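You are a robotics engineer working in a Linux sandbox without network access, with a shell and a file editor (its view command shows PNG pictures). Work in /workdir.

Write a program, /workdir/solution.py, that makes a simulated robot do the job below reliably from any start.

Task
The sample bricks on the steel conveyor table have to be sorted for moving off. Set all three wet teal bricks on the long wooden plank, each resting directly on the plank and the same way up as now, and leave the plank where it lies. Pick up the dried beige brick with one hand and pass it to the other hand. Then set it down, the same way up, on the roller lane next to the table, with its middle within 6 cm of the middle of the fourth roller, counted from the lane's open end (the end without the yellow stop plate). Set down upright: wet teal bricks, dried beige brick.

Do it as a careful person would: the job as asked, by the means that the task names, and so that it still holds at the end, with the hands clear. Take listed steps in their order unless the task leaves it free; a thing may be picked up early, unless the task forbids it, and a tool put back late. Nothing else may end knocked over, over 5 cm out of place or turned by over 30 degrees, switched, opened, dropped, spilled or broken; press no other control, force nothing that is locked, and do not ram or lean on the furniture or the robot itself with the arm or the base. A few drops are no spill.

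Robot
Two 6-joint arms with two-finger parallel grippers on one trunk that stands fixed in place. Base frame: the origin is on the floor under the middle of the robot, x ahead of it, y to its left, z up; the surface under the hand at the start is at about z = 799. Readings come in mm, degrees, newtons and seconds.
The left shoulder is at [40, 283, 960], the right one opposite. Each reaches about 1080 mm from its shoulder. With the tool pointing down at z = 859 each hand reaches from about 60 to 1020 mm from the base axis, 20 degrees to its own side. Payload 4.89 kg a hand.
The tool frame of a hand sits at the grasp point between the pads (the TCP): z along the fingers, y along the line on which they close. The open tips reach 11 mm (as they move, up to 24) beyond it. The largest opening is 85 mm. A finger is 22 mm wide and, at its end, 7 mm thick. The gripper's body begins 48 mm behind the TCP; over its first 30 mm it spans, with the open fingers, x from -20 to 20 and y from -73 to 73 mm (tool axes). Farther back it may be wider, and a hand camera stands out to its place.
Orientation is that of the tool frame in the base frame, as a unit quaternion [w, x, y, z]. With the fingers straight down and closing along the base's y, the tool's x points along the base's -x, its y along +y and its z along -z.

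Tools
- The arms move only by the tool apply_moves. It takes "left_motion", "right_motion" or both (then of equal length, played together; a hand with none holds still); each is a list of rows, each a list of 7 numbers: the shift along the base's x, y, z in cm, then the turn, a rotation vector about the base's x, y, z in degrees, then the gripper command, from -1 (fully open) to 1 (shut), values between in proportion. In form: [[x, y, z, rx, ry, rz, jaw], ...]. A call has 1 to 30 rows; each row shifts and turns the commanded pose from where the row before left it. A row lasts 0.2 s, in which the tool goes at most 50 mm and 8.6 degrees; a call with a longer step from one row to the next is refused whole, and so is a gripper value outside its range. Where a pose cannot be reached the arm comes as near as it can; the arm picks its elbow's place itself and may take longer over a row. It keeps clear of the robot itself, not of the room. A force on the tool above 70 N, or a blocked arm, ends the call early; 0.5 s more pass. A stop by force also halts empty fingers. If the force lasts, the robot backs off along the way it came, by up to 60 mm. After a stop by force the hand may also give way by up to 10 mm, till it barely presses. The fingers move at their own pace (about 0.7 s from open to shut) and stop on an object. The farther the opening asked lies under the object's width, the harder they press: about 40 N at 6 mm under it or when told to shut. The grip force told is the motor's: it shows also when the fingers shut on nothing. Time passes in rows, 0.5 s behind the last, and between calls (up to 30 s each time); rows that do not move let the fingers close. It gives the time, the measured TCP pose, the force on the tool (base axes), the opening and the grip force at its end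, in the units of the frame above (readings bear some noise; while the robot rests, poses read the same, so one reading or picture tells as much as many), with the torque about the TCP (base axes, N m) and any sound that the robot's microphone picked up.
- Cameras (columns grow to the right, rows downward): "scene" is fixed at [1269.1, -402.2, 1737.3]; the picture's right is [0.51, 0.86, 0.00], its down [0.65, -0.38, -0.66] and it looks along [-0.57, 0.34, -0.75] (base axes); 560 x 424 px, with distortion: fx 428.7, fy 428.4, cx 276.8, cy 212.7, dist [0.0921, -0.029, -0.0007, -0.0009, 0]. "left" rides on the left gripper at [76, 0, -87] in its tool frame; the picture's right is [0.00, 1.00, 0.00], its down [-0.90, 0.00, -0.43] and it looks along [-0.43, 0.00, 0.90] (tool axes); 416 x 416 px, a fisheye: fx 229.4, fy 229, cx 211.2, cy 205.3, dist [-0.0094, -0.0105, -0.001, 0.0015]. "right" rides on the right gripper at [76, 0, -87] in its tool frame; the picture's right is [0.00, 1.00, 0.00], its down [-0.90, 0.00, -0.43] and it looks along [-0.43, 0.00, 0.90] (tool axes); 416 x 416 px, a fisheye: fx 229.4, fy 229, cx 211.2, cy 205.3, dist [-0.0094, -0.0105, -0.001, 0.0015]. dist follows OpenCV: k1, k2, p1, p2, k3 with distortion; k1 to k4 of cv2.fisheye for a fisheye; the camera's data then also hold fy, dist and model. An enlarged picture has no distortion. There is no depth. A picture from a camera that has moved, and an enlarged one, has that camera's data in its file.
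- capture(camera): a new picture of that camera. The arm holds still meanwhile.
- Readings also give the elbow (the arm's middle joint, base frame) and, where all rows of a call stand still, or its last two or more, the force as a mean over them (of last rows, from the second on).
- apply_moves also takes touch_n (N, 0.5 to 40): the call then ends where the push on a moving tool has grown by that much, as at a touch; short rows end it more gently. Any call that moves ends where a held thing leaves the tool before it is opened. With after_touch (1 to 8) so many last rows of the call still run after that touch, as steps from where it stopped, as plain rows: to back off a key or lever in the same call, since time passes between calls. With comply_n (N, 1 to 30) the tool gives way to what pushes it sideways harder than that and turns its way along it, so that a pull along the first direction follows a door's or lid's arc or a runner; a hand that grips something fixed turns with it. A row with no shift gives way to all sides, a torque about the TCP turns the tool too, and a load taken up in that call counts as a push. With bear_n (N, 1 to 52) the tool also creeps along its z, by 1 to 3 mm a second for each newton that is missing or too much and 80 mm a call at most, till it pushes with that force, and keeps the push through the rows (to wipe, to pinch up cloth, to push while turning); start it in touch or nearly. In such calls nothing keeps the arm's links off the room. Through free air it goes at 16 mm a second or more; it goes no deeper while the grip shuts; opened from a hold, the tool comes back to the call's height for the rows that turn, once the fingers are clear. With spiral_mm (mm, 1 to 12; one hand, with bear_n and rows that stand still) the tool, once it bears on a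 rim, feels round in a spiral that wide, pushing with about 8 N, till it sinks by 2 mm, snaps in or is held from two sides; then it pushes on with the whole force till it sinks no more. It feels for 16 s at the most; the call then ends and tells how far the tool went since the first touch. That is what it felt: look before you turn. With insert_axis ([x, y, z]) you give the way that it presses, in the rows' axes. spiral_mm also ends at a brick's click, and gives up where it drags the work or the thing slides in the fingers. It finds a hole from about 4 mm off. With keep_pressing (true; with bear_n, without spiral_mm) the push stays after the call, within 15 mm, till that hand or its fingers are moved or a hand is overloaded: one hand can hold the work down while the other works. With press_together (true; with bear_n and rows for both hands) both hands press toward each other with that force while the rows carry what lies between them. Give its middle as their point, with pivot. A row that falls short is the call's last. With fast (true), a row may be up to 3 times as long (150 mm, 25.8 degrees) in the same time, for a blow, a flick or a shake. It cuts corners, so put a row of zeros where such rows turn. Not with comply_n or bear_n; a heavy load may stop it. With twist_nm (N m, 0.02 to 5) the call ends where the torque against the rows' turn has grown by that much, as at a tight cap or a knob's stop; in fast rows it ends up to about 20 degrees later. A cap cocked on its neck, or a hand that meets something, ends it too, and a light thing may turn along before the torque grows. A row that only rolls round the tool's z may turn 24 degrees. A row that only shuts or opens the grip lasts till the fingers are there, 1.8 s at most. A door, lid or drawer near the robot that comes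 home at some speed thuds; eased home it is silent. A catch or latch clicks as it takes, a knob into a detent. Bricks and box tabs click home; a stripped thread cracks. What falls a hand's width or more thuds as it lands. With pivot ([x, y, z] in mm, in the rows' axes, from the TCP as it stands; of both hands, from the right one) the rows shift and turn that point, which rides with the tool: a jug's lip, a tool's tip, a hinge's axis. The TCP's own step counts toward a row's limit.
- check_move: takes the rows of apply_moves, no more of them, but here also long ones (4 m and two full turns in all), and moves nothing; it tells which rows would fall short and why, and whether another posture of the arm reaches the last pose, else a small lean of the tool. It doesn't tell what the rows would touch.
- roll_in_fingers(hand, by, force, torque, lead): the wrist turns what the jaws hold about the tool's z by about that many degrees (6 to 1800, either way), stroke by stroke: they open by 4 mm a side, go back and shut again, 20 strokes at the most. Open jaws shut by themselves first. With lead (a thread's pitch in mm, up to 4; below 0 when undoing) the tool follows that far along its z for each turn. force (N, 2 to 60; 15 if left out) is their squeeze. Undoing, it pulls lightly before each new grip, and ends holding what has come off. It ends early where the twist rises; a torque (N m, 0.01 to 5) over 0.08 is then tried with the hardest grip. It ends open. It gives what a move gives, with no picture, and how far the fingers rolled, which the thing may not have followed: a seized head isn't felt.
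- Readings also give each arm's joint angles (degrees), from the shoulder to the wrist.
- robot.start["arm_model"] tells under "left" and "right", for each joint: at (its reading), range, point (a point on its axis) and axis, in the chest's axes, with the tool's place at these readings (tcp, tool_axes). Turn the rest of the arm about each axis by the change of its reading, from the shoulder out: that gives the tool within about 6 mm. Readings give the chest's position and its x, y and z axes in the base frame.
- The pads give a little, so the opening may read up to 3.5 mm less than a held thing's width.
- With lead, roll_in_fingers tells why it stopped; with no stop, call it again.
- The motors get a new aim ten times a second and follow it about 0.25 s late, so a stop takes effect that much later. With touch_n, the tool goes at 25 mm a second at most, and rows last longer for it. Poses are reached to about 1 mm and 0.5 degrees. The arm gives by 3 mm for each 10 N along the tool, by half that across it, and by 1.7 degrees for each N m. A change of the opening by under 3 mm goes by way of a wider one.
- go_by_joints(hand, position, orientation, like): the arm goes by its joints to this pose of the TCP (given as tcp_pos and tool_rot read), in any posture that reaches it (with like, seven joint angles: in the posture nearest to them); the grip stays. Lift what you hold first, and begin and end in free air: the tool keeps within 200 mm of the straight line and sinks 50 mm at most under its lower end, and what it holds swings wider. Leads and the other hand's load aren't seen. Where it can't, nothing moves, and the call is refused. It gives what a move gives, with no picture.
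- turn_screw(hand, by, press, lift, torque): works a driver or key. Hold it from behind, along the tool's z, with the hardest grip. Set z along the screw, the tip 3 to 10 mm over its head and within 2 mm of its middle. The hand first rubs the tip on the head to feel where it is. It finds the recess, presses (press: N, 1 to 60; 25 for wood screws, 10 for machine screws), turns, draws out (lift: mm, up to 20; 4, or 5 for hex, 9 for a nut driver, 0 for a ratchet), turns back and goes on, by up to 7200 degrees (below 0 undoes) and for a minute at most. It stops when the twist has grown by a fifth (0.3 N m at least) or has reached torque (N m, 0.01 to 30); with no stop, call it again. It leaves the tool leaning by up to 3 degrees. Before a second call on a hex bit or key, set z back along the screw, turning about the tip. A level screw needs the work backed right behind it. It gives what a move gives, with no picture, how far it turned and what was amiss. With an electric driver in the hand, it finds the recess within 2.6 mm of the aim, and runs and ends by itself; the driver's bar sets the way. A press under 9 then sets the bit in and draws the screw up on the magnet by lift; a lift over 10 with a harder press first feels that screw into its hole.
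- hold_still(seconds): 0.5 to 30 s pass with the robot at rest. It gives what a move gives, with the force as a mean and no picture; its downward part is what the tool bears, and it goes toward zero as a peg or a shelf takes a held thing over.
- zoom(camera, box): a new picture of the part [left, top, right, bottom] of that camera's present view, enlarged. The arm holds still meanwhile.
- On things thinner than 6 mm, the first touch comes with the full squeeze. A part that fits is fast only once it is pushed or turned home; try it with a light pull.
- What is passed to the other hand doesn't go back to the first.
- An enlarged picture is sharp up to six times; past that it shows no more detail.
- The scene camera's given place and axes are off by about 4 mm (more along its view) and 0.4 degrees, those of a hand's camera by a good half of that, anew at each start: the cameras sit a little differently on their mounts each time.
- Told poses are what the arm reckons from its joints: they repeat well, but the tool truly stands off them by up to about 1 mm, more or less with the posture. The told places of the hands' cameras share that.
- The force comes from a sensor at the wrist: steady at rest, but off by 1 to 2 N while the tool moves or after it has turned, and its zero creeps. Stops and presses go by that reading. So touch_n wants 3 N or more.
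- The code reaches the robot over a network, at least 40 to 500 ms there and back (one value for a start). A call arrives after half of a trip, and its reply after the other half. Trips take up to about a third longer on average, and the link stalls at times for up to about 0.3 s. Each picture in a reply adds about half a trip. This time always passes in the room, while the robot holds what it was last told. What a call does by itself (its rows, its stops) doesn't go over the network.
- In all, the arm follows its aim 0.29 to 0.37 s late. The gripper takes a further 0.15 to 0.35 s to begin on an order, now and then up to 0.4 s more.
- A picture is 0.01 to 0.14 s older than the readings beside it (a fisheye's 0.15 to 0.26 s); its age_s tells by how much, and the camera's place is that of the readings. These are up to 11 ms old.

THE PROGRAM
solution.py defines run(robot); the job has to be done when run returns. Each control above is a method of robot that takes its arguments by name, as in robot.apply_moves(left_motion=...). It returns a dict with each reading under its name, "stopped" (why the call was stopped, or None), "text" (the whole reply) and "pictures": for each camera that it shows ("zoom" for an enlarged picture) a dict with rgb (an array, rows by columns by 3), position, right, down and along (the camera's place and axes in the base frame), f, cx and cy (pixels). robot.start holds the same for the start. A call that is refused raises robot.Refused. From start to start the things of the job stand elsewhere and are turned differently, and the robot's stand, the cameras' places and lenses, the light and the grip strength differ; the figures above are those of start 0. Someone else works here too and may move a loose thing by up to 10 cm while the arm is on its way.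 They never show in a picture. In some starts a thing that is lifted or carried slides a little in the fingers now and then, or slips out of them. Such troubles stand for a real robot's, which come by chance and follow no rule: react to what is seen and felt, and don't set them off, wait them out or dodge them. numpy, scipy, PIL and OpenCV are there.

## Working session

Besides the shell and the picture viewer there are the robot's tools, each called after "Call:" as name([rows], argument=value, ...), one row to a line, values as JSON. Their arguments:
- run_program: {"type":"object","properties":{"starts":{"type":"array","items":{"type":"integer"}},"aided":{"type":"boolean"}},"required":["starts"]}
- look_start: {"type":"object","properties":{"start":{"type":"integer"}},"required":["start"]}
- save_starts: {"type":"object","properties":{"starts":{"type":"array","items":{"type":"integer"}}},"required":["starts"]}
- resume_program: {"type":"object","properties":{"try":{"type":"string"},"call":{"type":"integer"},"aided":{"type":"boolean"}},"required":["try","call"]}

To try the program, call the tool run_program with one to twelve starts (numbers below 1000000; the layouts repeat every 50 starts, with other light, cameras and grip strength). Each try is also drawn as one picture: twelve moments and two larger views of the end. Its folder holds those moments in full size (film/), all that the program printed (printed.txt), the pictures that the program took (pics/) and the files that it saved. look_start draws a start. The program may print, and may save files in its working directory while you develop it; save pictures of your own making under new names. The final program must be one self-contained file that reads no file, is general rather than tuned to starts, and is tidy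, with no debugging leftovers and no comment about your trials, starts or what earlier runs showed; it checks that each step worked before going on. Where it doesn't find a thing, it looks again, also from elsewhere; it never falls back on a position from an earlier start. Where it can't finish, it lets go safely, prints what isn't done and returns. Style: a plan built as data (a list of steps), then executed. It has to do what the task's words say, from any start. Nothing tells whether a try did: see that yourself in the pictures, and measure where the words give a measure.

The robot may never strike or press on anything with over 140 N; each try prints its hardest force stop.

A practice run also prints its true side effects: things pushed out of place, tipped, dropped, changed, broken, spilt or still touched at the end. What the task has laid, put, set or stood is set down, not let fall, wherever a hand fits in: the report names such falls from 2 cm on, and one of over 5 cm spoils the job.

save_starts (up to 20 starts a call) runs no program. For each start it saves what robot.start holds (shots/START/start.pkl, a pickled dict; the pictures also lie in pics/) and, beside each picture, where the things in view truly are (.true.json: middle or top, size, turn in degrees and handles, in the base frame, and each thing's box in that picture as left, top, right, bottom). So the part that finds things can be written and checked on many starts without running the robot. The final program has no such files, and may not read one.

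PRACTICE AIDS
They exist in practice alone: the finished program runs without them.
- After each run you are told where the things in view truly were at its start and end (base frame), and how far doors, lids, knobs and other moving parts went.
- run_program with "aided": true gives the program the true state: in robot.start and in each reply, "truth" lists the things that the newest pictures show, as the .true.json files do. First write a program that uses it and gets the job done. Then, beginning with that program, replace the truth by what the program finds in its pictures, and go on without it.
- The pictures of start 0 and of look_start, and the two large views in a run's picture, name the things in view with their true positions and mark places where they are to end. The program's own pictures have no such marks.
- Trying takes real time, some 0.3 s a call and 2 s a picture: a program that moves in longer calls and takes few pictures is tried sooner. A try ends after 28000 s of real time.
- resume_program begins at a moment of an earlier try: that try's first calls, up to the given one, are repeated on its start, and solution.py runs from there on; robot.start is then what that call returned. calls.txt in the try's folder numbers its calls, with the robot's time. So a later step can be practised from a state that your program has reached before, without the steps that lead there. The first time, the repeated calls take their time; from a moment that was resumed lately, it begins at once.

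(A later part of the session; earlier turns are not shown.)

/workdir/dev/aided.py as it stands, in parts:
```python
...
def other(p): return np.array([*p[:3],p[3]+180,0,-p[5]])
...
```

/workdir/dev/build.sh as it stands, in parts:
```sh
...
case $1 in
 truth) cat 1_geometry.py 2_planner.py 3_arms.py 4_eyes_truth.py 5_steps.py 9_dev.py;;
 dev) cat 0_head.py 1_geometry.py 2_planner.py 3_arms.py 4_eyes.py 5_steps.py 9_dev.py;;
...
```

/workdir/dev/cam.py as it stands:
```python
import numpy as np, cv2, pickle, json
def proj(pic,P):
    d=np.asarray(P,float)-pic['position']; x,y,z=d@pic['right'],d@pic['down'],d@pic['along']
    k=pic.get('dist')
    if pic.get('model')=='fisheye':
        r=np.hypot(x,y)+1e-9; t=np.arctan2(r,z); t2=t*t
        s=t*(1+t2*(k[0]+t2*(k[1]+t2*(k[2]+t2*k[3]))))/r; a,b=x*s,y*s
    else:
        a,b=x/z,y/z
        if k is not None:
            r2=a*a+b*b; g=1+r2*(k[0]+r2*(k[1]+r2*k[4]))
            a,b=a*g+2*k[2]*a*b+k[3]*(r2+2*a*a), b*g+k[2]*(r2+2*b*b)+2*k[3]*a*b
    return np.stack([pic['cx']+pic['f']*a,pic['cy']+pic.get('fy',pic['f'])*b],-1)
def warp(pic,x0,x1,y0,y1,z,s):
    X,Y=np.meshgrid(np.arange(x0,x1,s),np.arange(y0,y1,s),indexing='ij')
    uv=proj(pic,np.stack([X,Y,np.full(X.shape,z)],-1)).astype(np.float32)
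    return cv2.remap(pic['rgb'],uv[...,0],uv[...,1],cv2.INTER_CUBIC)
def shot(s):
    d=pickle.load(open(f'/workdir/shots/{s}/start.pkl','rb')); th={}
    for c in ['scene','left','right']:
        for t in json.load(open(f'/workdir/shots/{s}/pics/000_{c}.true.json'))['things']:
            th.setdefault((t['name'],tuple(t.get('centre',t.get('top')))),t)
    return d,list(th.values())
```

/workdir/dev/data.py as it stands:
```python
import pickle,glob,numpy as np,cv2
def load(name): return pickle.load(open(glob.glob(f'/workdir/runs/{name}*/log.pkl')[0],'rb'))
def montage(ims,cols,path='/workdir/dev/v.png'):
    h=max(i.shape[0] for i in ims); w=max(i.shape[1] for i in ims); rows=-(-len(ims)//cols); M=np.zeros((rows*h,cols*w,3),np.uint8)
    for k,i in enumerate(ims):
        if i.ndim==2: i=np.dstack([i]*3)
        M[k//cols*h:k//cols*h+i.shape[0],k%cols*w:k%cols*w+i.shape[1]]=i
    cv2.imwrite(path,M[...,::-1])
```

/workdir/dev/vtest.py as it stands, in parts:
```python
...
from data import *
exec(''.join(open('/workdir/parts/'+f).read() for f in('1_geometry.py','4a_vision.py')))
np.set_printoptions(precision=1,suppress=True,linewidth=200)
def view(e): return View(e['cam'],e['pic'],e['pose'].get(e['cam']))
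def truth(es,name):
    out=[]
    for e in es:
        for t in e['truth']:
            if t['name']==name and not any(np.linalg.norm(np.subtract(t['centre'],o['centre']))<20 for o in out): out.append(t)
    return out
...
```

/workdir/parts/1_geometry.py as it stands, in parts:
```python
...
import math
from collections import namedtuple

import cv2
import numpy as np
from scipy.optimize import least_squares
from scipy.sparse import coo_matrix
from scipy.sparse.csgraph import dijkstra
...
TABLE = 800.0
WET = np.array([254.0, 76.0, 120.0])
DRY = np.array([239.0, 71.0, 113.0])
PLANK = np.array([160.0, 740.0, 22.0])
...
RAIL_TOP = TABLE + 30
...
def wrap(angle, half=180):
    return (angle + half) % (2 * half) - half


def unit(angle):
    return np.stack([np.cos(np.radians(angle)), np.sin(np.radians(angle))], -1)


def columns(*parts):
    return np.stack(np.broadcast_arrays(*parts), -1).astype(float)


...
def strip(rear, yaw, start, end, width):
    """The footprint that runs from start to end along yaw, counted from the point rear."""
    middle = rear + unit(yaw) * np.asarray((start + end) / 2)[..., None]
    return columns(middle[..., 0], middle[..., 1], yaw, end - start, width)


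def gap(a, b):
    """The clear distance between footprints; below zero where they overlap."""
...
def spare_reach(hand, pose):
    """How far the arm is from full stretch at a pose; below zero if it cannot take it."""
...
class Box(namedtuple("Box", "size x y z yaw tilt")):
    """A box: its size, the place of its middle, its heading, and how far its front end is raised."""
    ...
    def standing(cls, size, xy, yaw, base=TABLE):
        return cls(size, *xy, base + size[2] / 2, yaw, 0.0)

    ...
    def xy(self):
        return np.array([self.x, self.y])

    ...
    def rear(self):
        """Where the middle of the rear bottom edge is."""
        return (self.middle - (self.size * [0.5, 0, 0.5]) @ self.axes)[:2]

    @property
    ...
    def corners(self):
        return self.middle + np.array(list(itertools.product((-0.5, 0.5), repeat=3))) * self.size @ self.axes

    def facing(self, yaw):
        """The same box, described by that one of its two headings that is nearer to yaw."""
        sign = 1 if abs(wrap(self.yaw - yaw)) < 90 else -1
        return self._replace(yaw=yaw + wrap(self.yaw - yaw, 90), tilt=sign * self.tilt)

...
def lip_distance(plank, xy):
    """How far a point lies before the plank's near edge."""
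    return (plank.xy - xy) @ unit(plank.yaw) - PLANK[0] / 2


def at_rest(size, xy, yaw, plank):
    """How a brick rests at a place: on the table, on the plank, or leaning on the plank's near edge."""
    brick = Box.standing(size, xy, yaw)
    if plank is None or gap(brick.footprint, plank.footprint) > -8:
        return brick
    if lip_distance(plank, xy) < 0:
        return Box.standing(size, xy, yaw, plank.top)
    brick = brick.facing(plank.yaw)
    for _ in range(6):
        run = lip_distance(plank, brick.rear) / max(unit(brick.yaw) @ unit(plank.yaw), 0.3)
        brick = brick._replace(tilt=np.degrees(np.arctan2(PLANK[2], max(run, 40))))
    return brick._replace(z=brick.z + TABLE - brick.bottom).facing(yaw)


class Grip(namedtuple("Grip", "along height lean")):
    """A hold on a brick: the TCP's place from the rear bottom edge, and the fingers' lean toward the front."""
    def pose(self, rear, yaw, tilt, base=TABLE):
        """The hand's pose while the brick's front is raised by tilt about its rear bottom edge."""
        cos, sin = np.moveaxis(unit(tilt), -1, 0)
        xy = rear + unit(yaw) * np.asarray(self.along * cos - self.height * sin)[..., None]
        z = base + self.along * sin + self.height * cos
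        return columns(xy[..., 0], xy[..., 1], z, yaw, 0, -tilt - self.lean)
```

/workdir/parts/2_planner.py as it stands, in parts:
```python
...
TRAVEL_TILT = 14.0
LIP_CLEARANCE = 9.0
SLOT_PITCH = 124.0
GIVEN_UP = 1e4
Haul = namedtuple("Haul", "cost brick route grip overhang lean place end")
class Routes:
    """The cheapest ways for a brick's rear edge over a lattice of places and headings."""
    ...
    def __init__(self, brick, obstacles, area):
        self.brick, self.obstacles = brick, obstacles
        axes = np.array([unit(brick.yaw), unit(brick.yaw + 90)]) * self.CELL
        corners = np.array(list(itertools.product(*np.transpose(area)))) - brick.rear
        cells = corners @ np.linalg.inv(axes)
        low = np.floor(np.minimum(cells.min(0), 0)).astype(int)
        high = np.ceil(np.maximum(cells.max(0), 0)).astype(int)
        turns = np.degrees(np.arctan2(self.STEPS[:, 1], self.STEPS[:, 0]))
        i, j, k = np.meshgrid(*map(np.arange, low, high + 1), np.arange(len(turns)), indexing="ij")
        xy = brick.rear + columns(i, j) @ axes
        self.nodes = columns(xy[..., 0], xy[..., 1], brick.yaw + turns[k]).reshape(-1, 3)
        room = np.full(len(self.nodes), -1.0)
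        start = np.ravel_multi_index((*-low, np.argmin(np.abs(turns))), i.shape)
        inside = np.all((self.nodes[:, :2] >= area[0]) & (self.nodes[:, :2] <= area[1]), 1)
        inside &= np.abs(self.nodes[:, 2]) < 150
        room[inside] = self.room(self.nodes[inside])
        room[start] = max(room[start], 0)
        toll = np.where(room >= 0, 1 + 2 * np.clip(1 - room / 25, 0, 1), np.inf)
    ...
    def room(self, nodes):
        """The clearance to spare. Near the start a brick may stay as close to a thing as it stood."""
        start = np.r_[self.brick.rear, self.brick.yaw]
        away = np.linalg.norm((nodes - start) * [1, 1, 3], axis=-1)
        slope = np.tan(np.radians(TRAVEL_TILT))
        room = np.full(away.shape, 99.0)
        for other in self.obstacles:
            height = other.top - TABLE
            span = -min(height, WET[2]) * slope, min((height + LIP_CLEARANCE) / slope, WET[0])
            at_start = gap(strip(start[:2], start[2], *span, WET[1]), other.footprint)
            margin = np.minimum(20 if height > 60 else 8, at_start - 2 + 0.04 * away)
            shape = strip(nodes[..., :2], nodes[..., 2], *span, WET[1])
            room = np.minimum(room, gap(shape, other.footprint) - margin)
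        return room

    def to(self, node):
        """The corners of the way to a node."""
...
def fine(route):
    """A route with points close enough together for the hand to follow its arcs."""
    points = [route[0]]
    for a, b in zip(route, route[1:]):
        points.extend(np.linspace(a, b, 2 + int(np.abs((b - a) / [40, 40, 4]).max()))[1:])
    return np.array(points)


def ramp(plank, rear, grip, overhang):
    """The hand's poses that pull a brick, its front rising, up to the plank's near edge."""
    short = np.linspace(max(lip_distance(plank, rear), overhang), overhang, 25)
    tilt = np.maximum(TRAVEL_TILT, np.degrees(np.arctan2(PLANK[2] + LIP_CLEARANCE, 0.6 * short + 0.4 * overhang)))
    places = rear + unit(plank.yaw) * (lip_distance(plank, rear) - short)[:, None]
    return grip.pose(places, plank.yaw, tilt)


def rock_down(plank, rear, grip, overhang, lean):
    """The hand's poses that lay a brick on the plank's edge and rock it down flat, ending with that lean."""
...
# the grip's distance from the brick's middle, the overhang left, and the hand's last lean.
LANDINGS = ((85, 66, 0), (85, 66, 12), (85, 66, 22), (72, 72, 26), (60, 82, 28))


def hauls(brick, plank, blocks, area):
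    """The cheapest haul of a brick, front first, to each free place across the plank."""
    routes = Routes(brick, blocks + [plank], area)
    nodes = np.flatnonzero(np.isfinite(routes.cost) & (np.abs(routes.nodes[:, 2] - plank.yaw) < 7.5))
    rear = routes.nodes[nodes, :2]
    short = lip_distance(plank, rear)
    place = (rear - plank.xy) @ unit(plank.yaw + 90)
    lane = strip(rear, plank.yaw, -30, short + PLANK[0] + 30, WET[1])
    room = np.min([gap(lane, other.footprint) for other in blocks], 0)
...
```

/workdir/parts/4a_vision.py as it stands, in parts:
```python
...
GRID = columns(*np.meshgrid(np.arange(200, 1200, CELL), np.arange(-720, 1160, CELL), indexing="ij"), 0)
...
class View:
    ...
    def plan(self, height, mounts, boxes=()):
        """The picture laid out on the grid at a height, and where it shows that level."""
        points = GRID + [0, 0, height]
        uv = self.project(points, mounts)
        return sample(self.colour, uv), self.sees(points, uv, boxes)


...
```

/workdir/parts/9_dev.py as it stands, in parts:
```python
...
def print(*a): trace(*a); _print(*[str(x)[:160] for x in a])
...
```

View /workdir/dev/v.png

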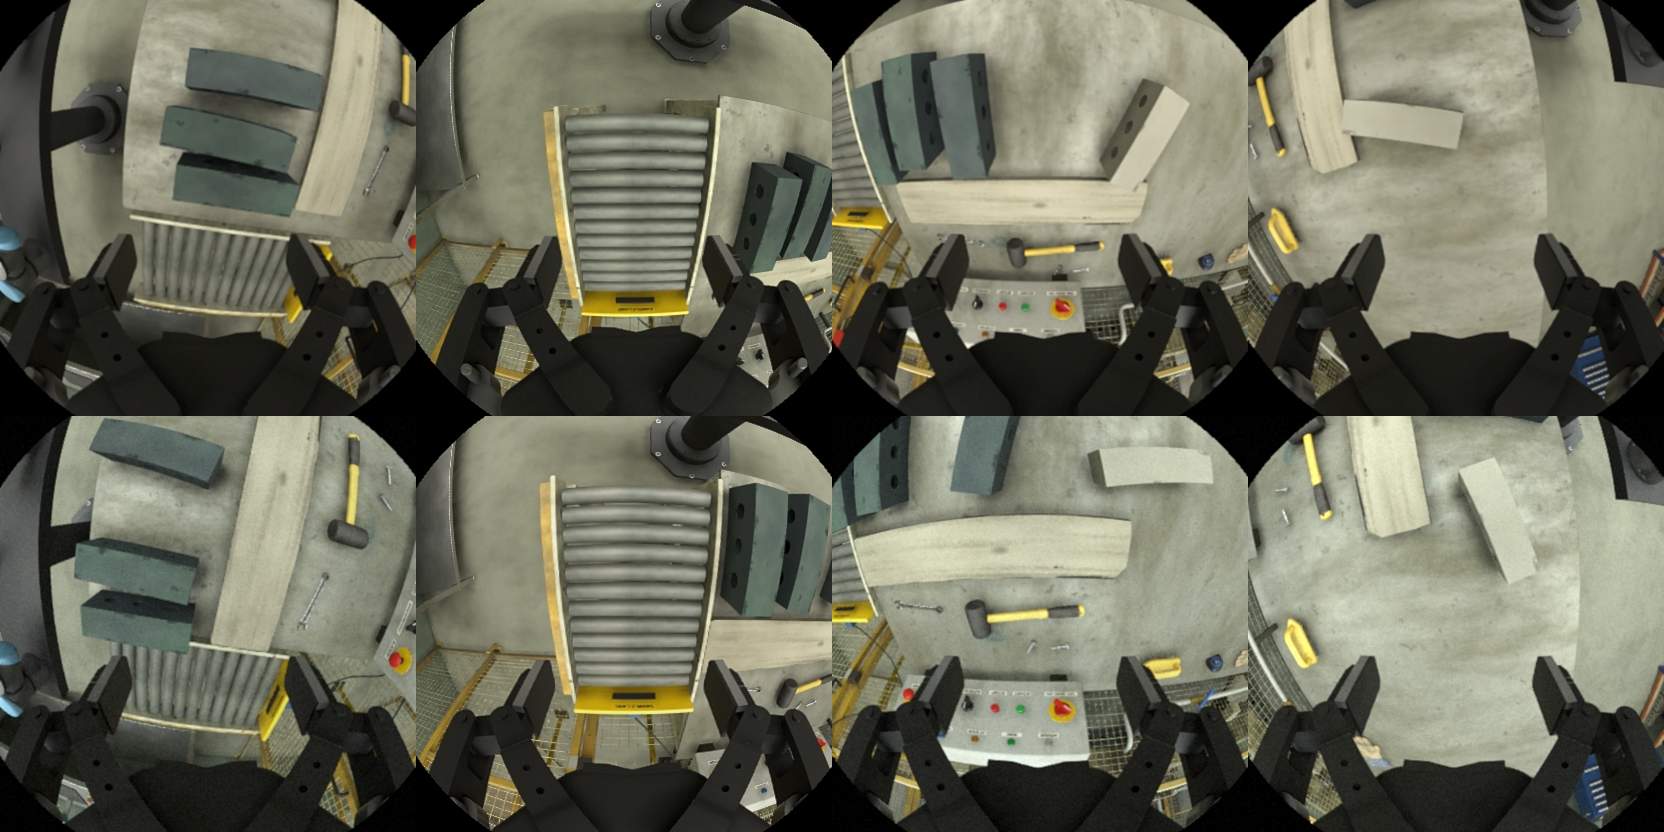

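```bash
cd /workdir/dev; cat > lane1.py <<'E'
from vtest import *
RUNS=sorted(p.split('/')[-2] for p in glob.glob('/workdir/runs/01[012]*/log.pkl'))
for n in RUNS:
  L=load(n)['log']; r4=truth(L,'fourth lane roller')[0]['centre']
  for e in [e for e in L if e['cam']=='right' and e['tag'] in('survey','R1','R2')][:2]:
    v=view(e); im,seen=v.plan(TABLE-12,np.zeros((3,6)))
    g=im.mean(-1); 
    ridge=np.clip(g-np.maximum(np.roll(g,5,0),np.roll(g,-5,0)),-0.15,0.15)*seen
    ridge=cv2.blur(ridge.astype(np.float32),(83,1))
    comb=sum(np.roll(ridge,-11*k,0) for k in range(8))/8
    i,j=np.unravel_index(comb.argmax(),comb.shape)
    i0=int(round((r4[0]-200)/4)); i0=i+11*round((i0-i)/11)
    yel=cv2.blur((im[...,0]+im[...,1])/2-im[...,2],(41,1))
    print(n,e['tag'],GRID[i0,j,:2]-r4[:2],round(float(comb.max()),3),(ridge[i0-11*5:i0+11*11:11,j]*100).round().astype(int) if i0>55 else (ridge[i0-44:i0+11*11:11,j]*100).round().astype(int),(yel[i0+11*8:i0+11*11:11,j]*10).round())
E
python3 lane1.py
```

```text
010_start3 survey [ 7. -2.] 0.142 [ -3  -9  14  15  15  15  15  15  12  13  14  15  15  13 -14   2] [ 1. 11. 15.]
010_start3 survey [ 7. -2.] 0.142 [ -3  -9  14  15  15  15  15  15  12  13  14  15  15  14 -14   1] [ 1. 11. 13.]
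011_start14 survey [ 3. -2.] 0.149 [ -9  -5  15  15  15  15  15  15  15  15  11  13  13  14 -15   1] [ 1. 13. 17.]
011_start14 survey [ 3. -2.] 0.149 [ -9  -5  15  15  15  15  15  15  15  15  11  13  14  14 -15   2] [ 1. 13. 17.]
011_start2 survey [5. 2.] 0.143 [ -8  -2  14  15  15  15  15  15  15  12  13  14  15  15 -14   1] [ 1. 10. 16.]
011_start2 survey [5. 2.] 0.143 [ -9  -1  14  15  15  15  15  15  15  12  13  14  15  15 -14  -1] [ 1. 10. 17.]
011_start22 survey [1. 2.] 0.144 [ -7   0  15  15  15  15  15  15  15  11  13  14  15  15 -14   1] [ 2. 12. 18.]
011_start22 survey [1. 2.] 0.144 [ -7   0  15  15  15  15  15  15  15  11  13  14  15  15 -14   1] [ 2. 12. 18.]
011_start5 survey [3. 2.] 0.143 [ -2  -9  15  15  15  15  15  15  12  13  14  15  15  14 -14   0] [ 1. 12. 16.]
011_start5 survey [3. 2.] 0.143 [ -1  -9  15  15  15  15  15  15  12  13  14  15  15  14 -14   0] [ 1. 12. 16.]
011_start6 survey [1. 2.] 0.143 [ -8  -3  14  15  15  15  15  14  15  11  13  14  15  15 -15   2] [ 1. 13. 16.]
011_start6 survey [1. 2.] 0.143 [ -8  -3  14  15  15  15  15  15  15  11  13  14  15  15 -15   1] [ 1. 13. 16.]
011_start9 survey [3. 2.] 0.141 [ -3  -9  14  15  15  15  15  15  12  13  14  15  15  15 -14   1] [ 1. 12. 17.]
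011_start9 survey [3. 2.] 0.141 [ -2  -7  14  15  15  15  15  15  12  13  14  15  15  15 -14   1] [ 1. 12. 16.]
012_start50 R1 [ 3. -4.] 0.147 [ -9  -2  14  15  15  15  15  15  15  15  11  12  11  10 -12 -14] [ 1.  6. 17.]
012_start50 R2 [ 3. -4.] 0.147 [-4  3 14 15 15 15 15 15 15 15 15 15 15 11 -8  1] [ 0.  9. 16.]
012_start51 R1 [5. 2.] 0.142 [ -9  -1  14  15  15  15  15  14  15  11  13  13  12   8 -13   0] [ 1.  7. 17.]
012_start51 R2 [ 5. -2.] 0.147 [ 0 -6 14 15 15 15 15 15 15 15 14 15 11  7 -3  0] [ 1.  8. 10.]
012_start54 R1 [ 5. -4.] 0.143 [ -7  -2  14  15  15  15  15  14  15  12  13  14  14  15 -14   1] [ 0.  9. 17.]
012_start54 R2 [ 5. -4.] 0.147 [ 0 -4 14 15 15 15 15 15 15 15 15 15 12  8 -4 -1] [ 0. 12. 14.]
012_start57 R1 [ 3. -8.] 0.141 [ -2  -9  14  15  15  15  15  15  12  12  13  13  14   9 -13   2] [ 1.  8. 15.]
012_start57 R2 [ 3. -8.] 0.148 [ -1 -10  14  15  15  15  15  15  15  15  15  12   9   5  -2   0] [ 0.  8. 11.]
012_start58 R1 [-3.  0.] 0.144 [ -6  -2  15  15  15  15  15  15  15  11  12  13  14  14 -15   2] [ 1. 12. 17.]
012_start58 R2 [ 1. -4.] 0.148 [ 0 -5 14 15 15 15 15 15 15 15 15 14 10  5 -4 -1] [ 1. 11. 14.]
012_start59 R1 [-1.  6.] 0.138 [ -3  -7  14  15  14  14  15  14  12  13  14  15  14   7 -14   1] [ 1.  9. 17.]
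012_start59 R2 [-1. -2.] 0.143 [ 0 -8 14 15 14 14 14 14 14 14 14 11  7  3  0  0] [ 1.  8. 11.]
012_start60 R1 [ 7. -2.] 0.148 [-10  -1  14  15  15  15  15  15  15  15  12  13  14  15 -13  -7] [ 1. 10. 18.]
012_start60 R2 [11. -2.] 0.149 [-6  3 13 15 15 15 15 15 15 15 15 15 15 11 -6 -1] [ 1. 11. 18.]
012_start61 R1 [5. 2.] 0.144 [ -7  -1  14  15  15  15  15  15  15  12  13  14  15  15 -14  -2] [ 1. 11. 18.]
012_start61 R2 [5. 2.] 0.147 [-1 -5 14 15 15 15 15 15 15 15 15 14 11  7 -3  0] [ 1.  9. 11.]
012_start63 R1 [-1. -2.] 0.141 [ -2  -9  14  15  15  15  15  15  12  13  14  15  15  14 -13   1] [ 1. 11. 17.]
012_start63 R2 [ -1. -10.] 0.147 [  0 -10  15  15  15  15  15  15  15  15  15  11   8   3  -1   0] [1. 7. 6.]
012_start65 R1 [ 7. -2.] 0.143 [ -3 -11  14  15  15  15  15  15  12  13  14  15  15  13 -13   0] [ 2. 11. 18.]
012_start65 R2 [ 7. -2.] 0.147 [ 0 -9 14 15 15 15 15 15 15 15 14 11  7  3 -1  0] [2. 7. 9.]
012_start66 R1 [ 3. -4.] 0.147 [ -5  -2  14  15  15  15  15  15  15  15  11  12  13  14 -15   1] [ 1. 15. 18.]
012_start66 R2 [11. -4.] 0.148 [-2 -1  6 11 13 14 15 15 15 15 15 15 15 12 -7  0] [ 1. 13. 18.]
012_start67 R1 [ 3. -2.] 0.147 [-10  -5  14  15  15  15  15  15  15  15  11  13  14  15 -15  -1] [ 1. 12. 19.]
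012_start67 R2 [ 7. -2.] 0.148 [-4  3 12 15 15 15 15 15 15 15 15 15 15 11 -6 -1] [ 1. 12. 18.]
```

```bash
cd /workdir/parts; cp -r /workdir/parts /workdir/dev/parts_v1
python3 - <<'E'
import re
def sub(f,a,b):
    s=open(f).read(); assert s.count(a)==1,(f,a,s.count(a)); open(f,'w').write(s.replace(a,b))
g='1_geometry.py'
sub(g,"from collections import namedtuple\n","from collections import namedtuple\nfrom contextlib import suppress\n")
sub(g,"from scipy.optimize import least_squares\n","")
sub(g,'''        """Where the middle of the rear bottom edge is."""
        return (self.middle - (self.size * [0.5, 0, 0.5]) @ self.axes)[:2]
''','''        """Where the middle of the rear bottom edge is."""
        return self.middle - (self.size * [0.5, 0, 0.5]) @ self.axes
''')
sub(g,"run = lip_distance(plank, brick.rear) /","run = lip_distance(plank, brick.rear[:2]) /")
sub(g,'''        return columns(xy[..., 0], xy[..., 1], z, yaw, 0, -tilt - self.lean)
''','''        return columns(xy[..., 0], xy[..., 1], z, yaw, 0, -tilt - self.lean)

    def on(self, brick):
        """The hand's pose on a brick."""
        return self.pose(brick.rear[:2], brick.yaw, brick.tilt, brick.rear[2])

    def held(self, size, pose):
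        """The brick that a hand at this pose holds."""
        brick = Box(size, 0, 0, 0, pose[3], -pose[5] - self.lean)
        return Box(size, *(pose[:3] - self.on(brick)[:3]), brick.yaw, brick.tilt)
''')
p='2_planner.py'
sub(p,"SLOT_PITCH = 124.0\n","LEAST_PITCH, EASY_PITCH = 116.0, 134.0\n")
sub(p,"        self.brick, self.obstacles = brick, obstacles\n","        self.start, self.obstacles = np.r_[brick.rear[:2], brick.yaw], obstacles\n")
sub(p,"np.transpose(area)))) - brick.rear\n","np.transpose(area)))) - self.start[:2]\n")
sub(p,"xy = brick.rear + columns(i, j) @ axes","xy = self.start[:2] + columns(i, j) @ axes")
sub(p,'''        start = np.r_[self.brick.rear, self.brick.yaw]
        away = np.linalg.norm((nodes - start) * [1, 1, 3], axis=-1)''','''        away = np.linalg.norm((nodes - self.start) * [1, 1, 3], axis=-1)''')
sub(p,"gap(strip(start[:2], start[2], *span, WET[1])","gap(strip(self.start[:2], self.start[2], *span, WET[1])")
sub(p,'''def ramp(plank, rear, grip, overhang):''','''def travel_tilt(brick):
    return max(TRAVEL_TILT, brick.tilt + 6)


def ramp(plank, rear, grip, overhang, least_tilt):''')
sub(p,"tilt = np.maximum(TRAVEL_TILT, np.degrees(","tilt = np.maximum(least_tilt, np.degrees(")
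sub(p,"(60, 82, 28))","(60, 82, 28), (52, 92, 28))")
s=open(p).read()
s=s[:s.index("def hauls(")]+'''def place_on(plank, xy):
    """How far along the plank a point lies."""
    return (xy - plank.xy) @ unit(plank.yaw + 90)


def hauls(brick, plank, loaded, blocks, area):
    """The cheapest haul of a brick, front first, to each free place across the plank."""
    blocks, tilt = blocks + loaded, travel_tilt(brick)
    fingers = strip(brick.xy, brick.yaw, 50, 100, 102)
    if any(gap(fingers, other.footprint) < 0 for other in blocks if other.top > RAIL_TOP):
        return []
    routes = Routes(brick, blocks + [plank], area)
    nodes = np.flatnonzero(np.isfinite(routes.cost) & (np.abs(routes.nodes[:, 2] - plank.yaw) < 7.5))
    rear = routes.nodes[nodes, :2]
    short, place = lip_distance(plank, rear), place_on(plank, rear)
    lane = strip(rear, plank.yaw, -30, short + PLANK[0] + 30, WET[1])
    room = np.min([gap(lane, other.footprint) for other in blocks], 0)
    pitch = np.abs(place[:, None] - [place_on(plank, other.xy) for other in loaded]).min(1, initial=EASY_PITCH)
    cost = routes.cost[nodes] + short * (1 + 2 * np.clip(1 - (room - 20) / 25, 0, 1))
    cost += 4 * np.abs(routes.nodes[nodes, 2] - plank.yaw) + 6 * (EASY_PITCH - pitch)
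    usable = (short > 90) & (np.abs(place) < PLANK[1] / 2 - WET[1] / 2 - 30) & (room > 12) & (pitch >= LEAST_PITCH)
    usable &= routes.room(columns(rear[:, 0], rear[:, 1], plank.yaw)) >= 0
    found, tried = [], set()
    for n in sorted(np.flatnonzero(usable), key=cost.__getitem__):
        if place[n] // 15 in tried:
            continue
        tried.add(place[n] // 15)
        route = np.vstack([routes.to(nodes[n]), [*rear[n], plank.yaw]])
        way = fine(route)
        for rank, (offset, overhang, lean) in enumerate(LANDINGS):
            grip = Grip(WET[0] / 2 + offset, WET[2] - 22, 0)
            poses = np.vstack([
                grip.on(brick), grip.pose(way[:, :2], way[:, 2], tilt),
                ramp(plank, rear[n], grip, overhang, tilt), rock_down(plank, rear[n], grip, overhang, lean)])
            if spare_reach("left", poses).min() > 16:
                middle = rear[n] + unit(plank.yaw) * (short[n] - np.hypot(PLANK[2], overhang) + WET[0] / 2)
                end = Box.standing(WET, middle, plank.yaw, plank.top)
                found.append(Haul(cost[n] + 25 * rank ** 2, brick, route, grip, overhang, lean, place[n], end))
                break
    return found


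def plan_hauls(waiting, loaded, plank, blocks, area):
    """Hauls, in their order, that bring as many of the waiting bricks onto the plank as can be."""

    def choices(n, standing, others):
        headings = [wrap(waiting[n].yaw + half) for half in (0, 180)]
        bricks = [waiting[n].facing(yaw) for yaw in headings if abs(yaw) < 140]
        return [haul for brick in bricks if brick.tilt >= 0 for haul in
                hauls(brick, plank, standing, blocks + [waiting[m] for m in others], area)]

    def outlook(rest, taken):
        """What the rest would cost if no other brick stood in their way."""
        if not rest:
            return 0
        return min((haul.cost + outlook(rest[1:], taken + [haul.place]) for haul in unhindered[rest[0]]
                    if all(abs(haul.place - place) >= LEAST_PITCH + 6 for place in taken)), default=GIVEN_UP * len(rest))

    def search(rest, standing):
        taken = [place_on(plank, brick.xy) for brick in standing]
        options = []
        for n in rest:
            others = [m for m in rest if m != n]
            options += [(haul.cost + outlook(others, taken + [haul.place]), haul, others)
                        for haul in choices(n, standing, others)]
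        best, tried = (GIVEN_UP * len(rest), []), []
        for bound, haul, others in sorted(options, key=lambda option: option[0]):
            if bound > 0.85 * best[0] and best[1] or len(tried) == 4:
                break
            if not any(others == o and abs(haul.place - place) < 70 for o, place in tried):
                tried.append((others, haul.place))
                cost, plan = search(others, standing + [haul.end])
                best = min(best, (haul.cost + cost, [haul] + plan), key=lambda result: result[0])
        return best

    unhindered = [choices(n, loaded, []) for n in range(len(waiting))] if len(waiting) > 1 else None
    return search(list(range(len(waiting))), loaded)[1]

'''
open(p,'w').write(s)
E
cd ..; cat > dev/plantest2.py <<'E'
import sys,time; sys.path.insert(0,'/workdir/dev')
exec(open('/workdir/parts/1_geometry.py').read()+open('/workdir/parts/2_planner.py').read())
from cam import shot
np.set_printoptions(precision=0,suppress=True,linewidth=200)
def layout(s):
    d,tr=shot(s)
    f=lambda n,sz:[Box.standing(sz,t['centre'][:2],wrap(t['yaw'],90)) for t in tr if t['name']==n]
    r4=[t for t in tr if t['name']=='fourth lane roller'][0]['centre']
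    return f('wet brick',WET),f('dried brick',DRY)[0],f('wooden plank',PLANK)[0],r4
def setup(wet,dry,plank,r4):
    C=np.vstack([t.corners[:,:2] for t in wet+[dry,plank]]); area=np.array([C.min(0)-3,C.max(0)]); area[0,0]=min(area[0,0],r4[0]-152)
    return [dry,Box.standing(np.array([540,360,30.]),(r4[0]+110,r4[1]),0)],area
def simulate(wet,dry,plank,r4,rng):
    """replan after each haul, with landing noise"""
    blocks,area=setup(wet,dry,plank,r4); wet=list(wet); loaded=[]; out=[]
    while wet:
        P=plan_hauls(wet,loaded,plank,blocks,area)
        if not P: break
        h=P[0]; out.append(h); wet=[w._replace(x=w.x+rng.normal(0,1),y=w.y+rng.normal(0,1),yaw=w.yaw+rng.normal(0,.3)) for w in wet if np.linalg.norm(w.xy-h.brick.xy)>1]
        loaded.append(h.end._replace(y=h.end.y+rng.normal(0,3)))
    return out
if __name__=='__main__':
  rng=np.random.default_rng(0)
  for s in range(30):
    t0=time.time(); L=layout(s); P=simulate(*L,rng)
    print(s,len(P),[f"c{p.cost:.0f} {p.brick.yaw:.0f}>{p.place:.0f} n{len(p.route)} o{p.overhang} l{p.lean}" for p in P],'%.1fs'%(time.time()-t0),flush=True)
E
python3 dev/plantest2.py
```

```text
0 3 ['c437 13>59 n3 o66 l12', 'c518 -27>-106 n3 o66 l12', 'c954 3>-279 n8 o72 l26'] 3.3s
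1 3 ['c308 0>50 n3 o66 l0', 'c368 -20>-83 n5 o66 l0', 'c447 0>-298 n5 o66 l12'] 2.2s
2 3 ['c1000 -16>-255 n10 o66 l0', 'c970 -0>71 n10 o66 l0', 'c1613 19>-130 n12 o66 l0'] 5.8s
3 3 ['c446 29>55 n5 o66 l12', 'c907 -101>-80 n8 o66 l12', 'c943 -10>-301 n10 o66 l22'] 4.1s
4 3 ['c303 0>141 n3 o66 l0', 'c612 -70>-301 n5 o66 l0', 'c309 0>-130 n3 o66 l0'] 3.9s
5 3 ['c573 -23>108 n3 o66 l22', 'c750 -12>-71 n8 o66 l22', 'c1423 -6>-238 n8 o82 l28'] 3.8s
6 3 ['c375 -24>130 n3 o66 l0', 'c532 -4>-179 n5 o66 l0', 'c1020 20>-301 n8 o66 l0'] 2.9s
7 3 ['c446 -20>-162 n5 o66 l12', 'c437 34>2 n7 o66 l0', 'c1169 14>-301 n12 o66 l22'] 3.1s
8 3 ['c482 55>-249 n5 o66 l12', 'c509 -48>301 n7 o66 l0', 'c300 -0>53 n3 o66 l0'] 4.1s
9 3 ['c725 2>-57 n6 o72 l26', 'c1441 -3>-188 n6 o92 l28', 'c1665 0>64 n12 o72 l26'] 3.3s
10 3 ['c422 -38>215 n3 o66 l0', 'c356 5>-302 n3 o66 l12', 'c354 -15>-93 n3 o66 l0'] 2.6s
11 3 ['c427 -15>50 n3 o66 l12', 'c759 0>-162 n5 o66 l22', 'c748 -46>-296 n5 o72 l26'] 4.9s
12 3 ['c423 24>-33 n3 o66 l0', 'c335 1>-161 n3 o66 l0', 'c479 -62>-299 n5 o66 l12'] 3.7s
13 3 ['c441 31>4 n4 o66 l12', 'c905 -5>-258 n5 o72 l26', 'c358 -0>-128 n3 o66 l12'] 2.2s
14 3 ['c303 -3>0 n3 o66 l0', 'c407 38>138 n5 o66 l0', 'c633 -89>-139 n6 o66 l0'] 3.8s
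15 3 ['c382 5>7 n3 o66 l12', 'c427 -22>-128 n6 o66 l12', 'c953 6>-301 n7 o72 l26'] 2.5s
16 3 ['c323 0>44 n3 o66 l0', 'c552 -26>-163 n4 o66 l0', 'c1152 12>-301 n9 o66 l22'] 3.8s
17 3 ['c369 -13>99 n3 o66 l0', 'c941 -5>-70 n7 o66 l0', 'c580 0>-275 n5 o66 l12'] 4.2s
18 3 ['c318 -1>110 n3 o66 l0', 'c383 15>-138 n4 o66 l0', 'c359 -9>-280 n4 o66 l0'] 2.7s
19 3 ['c424 -24>161 n4 o66 l0', 'c489 51>-173 n6 o66 l0', 'c676 -0>-301 n7 o66 l12'] 2.9s
20 3 ['c470 -72>-205 n3 o66 l0', 'c422 14>127 n5 o66 l0', 'c378 -16>-8 n4 o66 l0'] 3.3s
21 3 ['c307 0>-130 n3 o66 l0', 'c340 11>3 n4 o66 l0', 'c808 -133>-299 n6 o66 l12'] 3.4s
22 3 ['c282 0>-104 n3 o66 l0', 'c1033 -88>223 n8 o66 l0', 'c947 -131>-243 n8 o66 l0'] 4.8s
23 3 ['c729 -14>-264 n3 o82 l28', 'c395 -5>185 n3 o66 l22', 'c426 4>-80 n3 o66 l22'] 3.6s
24 3 ['c432 -32>164 n3 o66 l0', 'c478 16>-290 n4 o66 l22', 'c347 7>-159 n3 o66 l12'] 2.7s
25 3 ['c506 22>-117 n6 o66 l0', 'c359 -3>-252 n3 o66 l12', 'c1531 -87>100 n13 o66 l0'] 4.1s
26 3 ['c566 -50>298 n6 o66 l12', 'c604 23>-87 n6 o66 l22', 'c695 -23>-224 n4 o72 l26'] 4.0s
27 3 ['c483 0>50 n3 o66 l0', 'c1216 12>-301 n8 o72 l26', 'c526 31>-176 n6 o66 l12'] 3.2s
28 3 ['c345 -6>61 n3 o66 l0', 'c401 -8>-236 n3 o66 l12', 'c293 -3>-69 n3 o66 l0'] 2.3s
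29 3 ['c473 26>55 n3 o66 l0', 'c415 -17>-151 n3 o66 l0', 'c533 -75>-279 n6 o66 l0'] 4.6s
```

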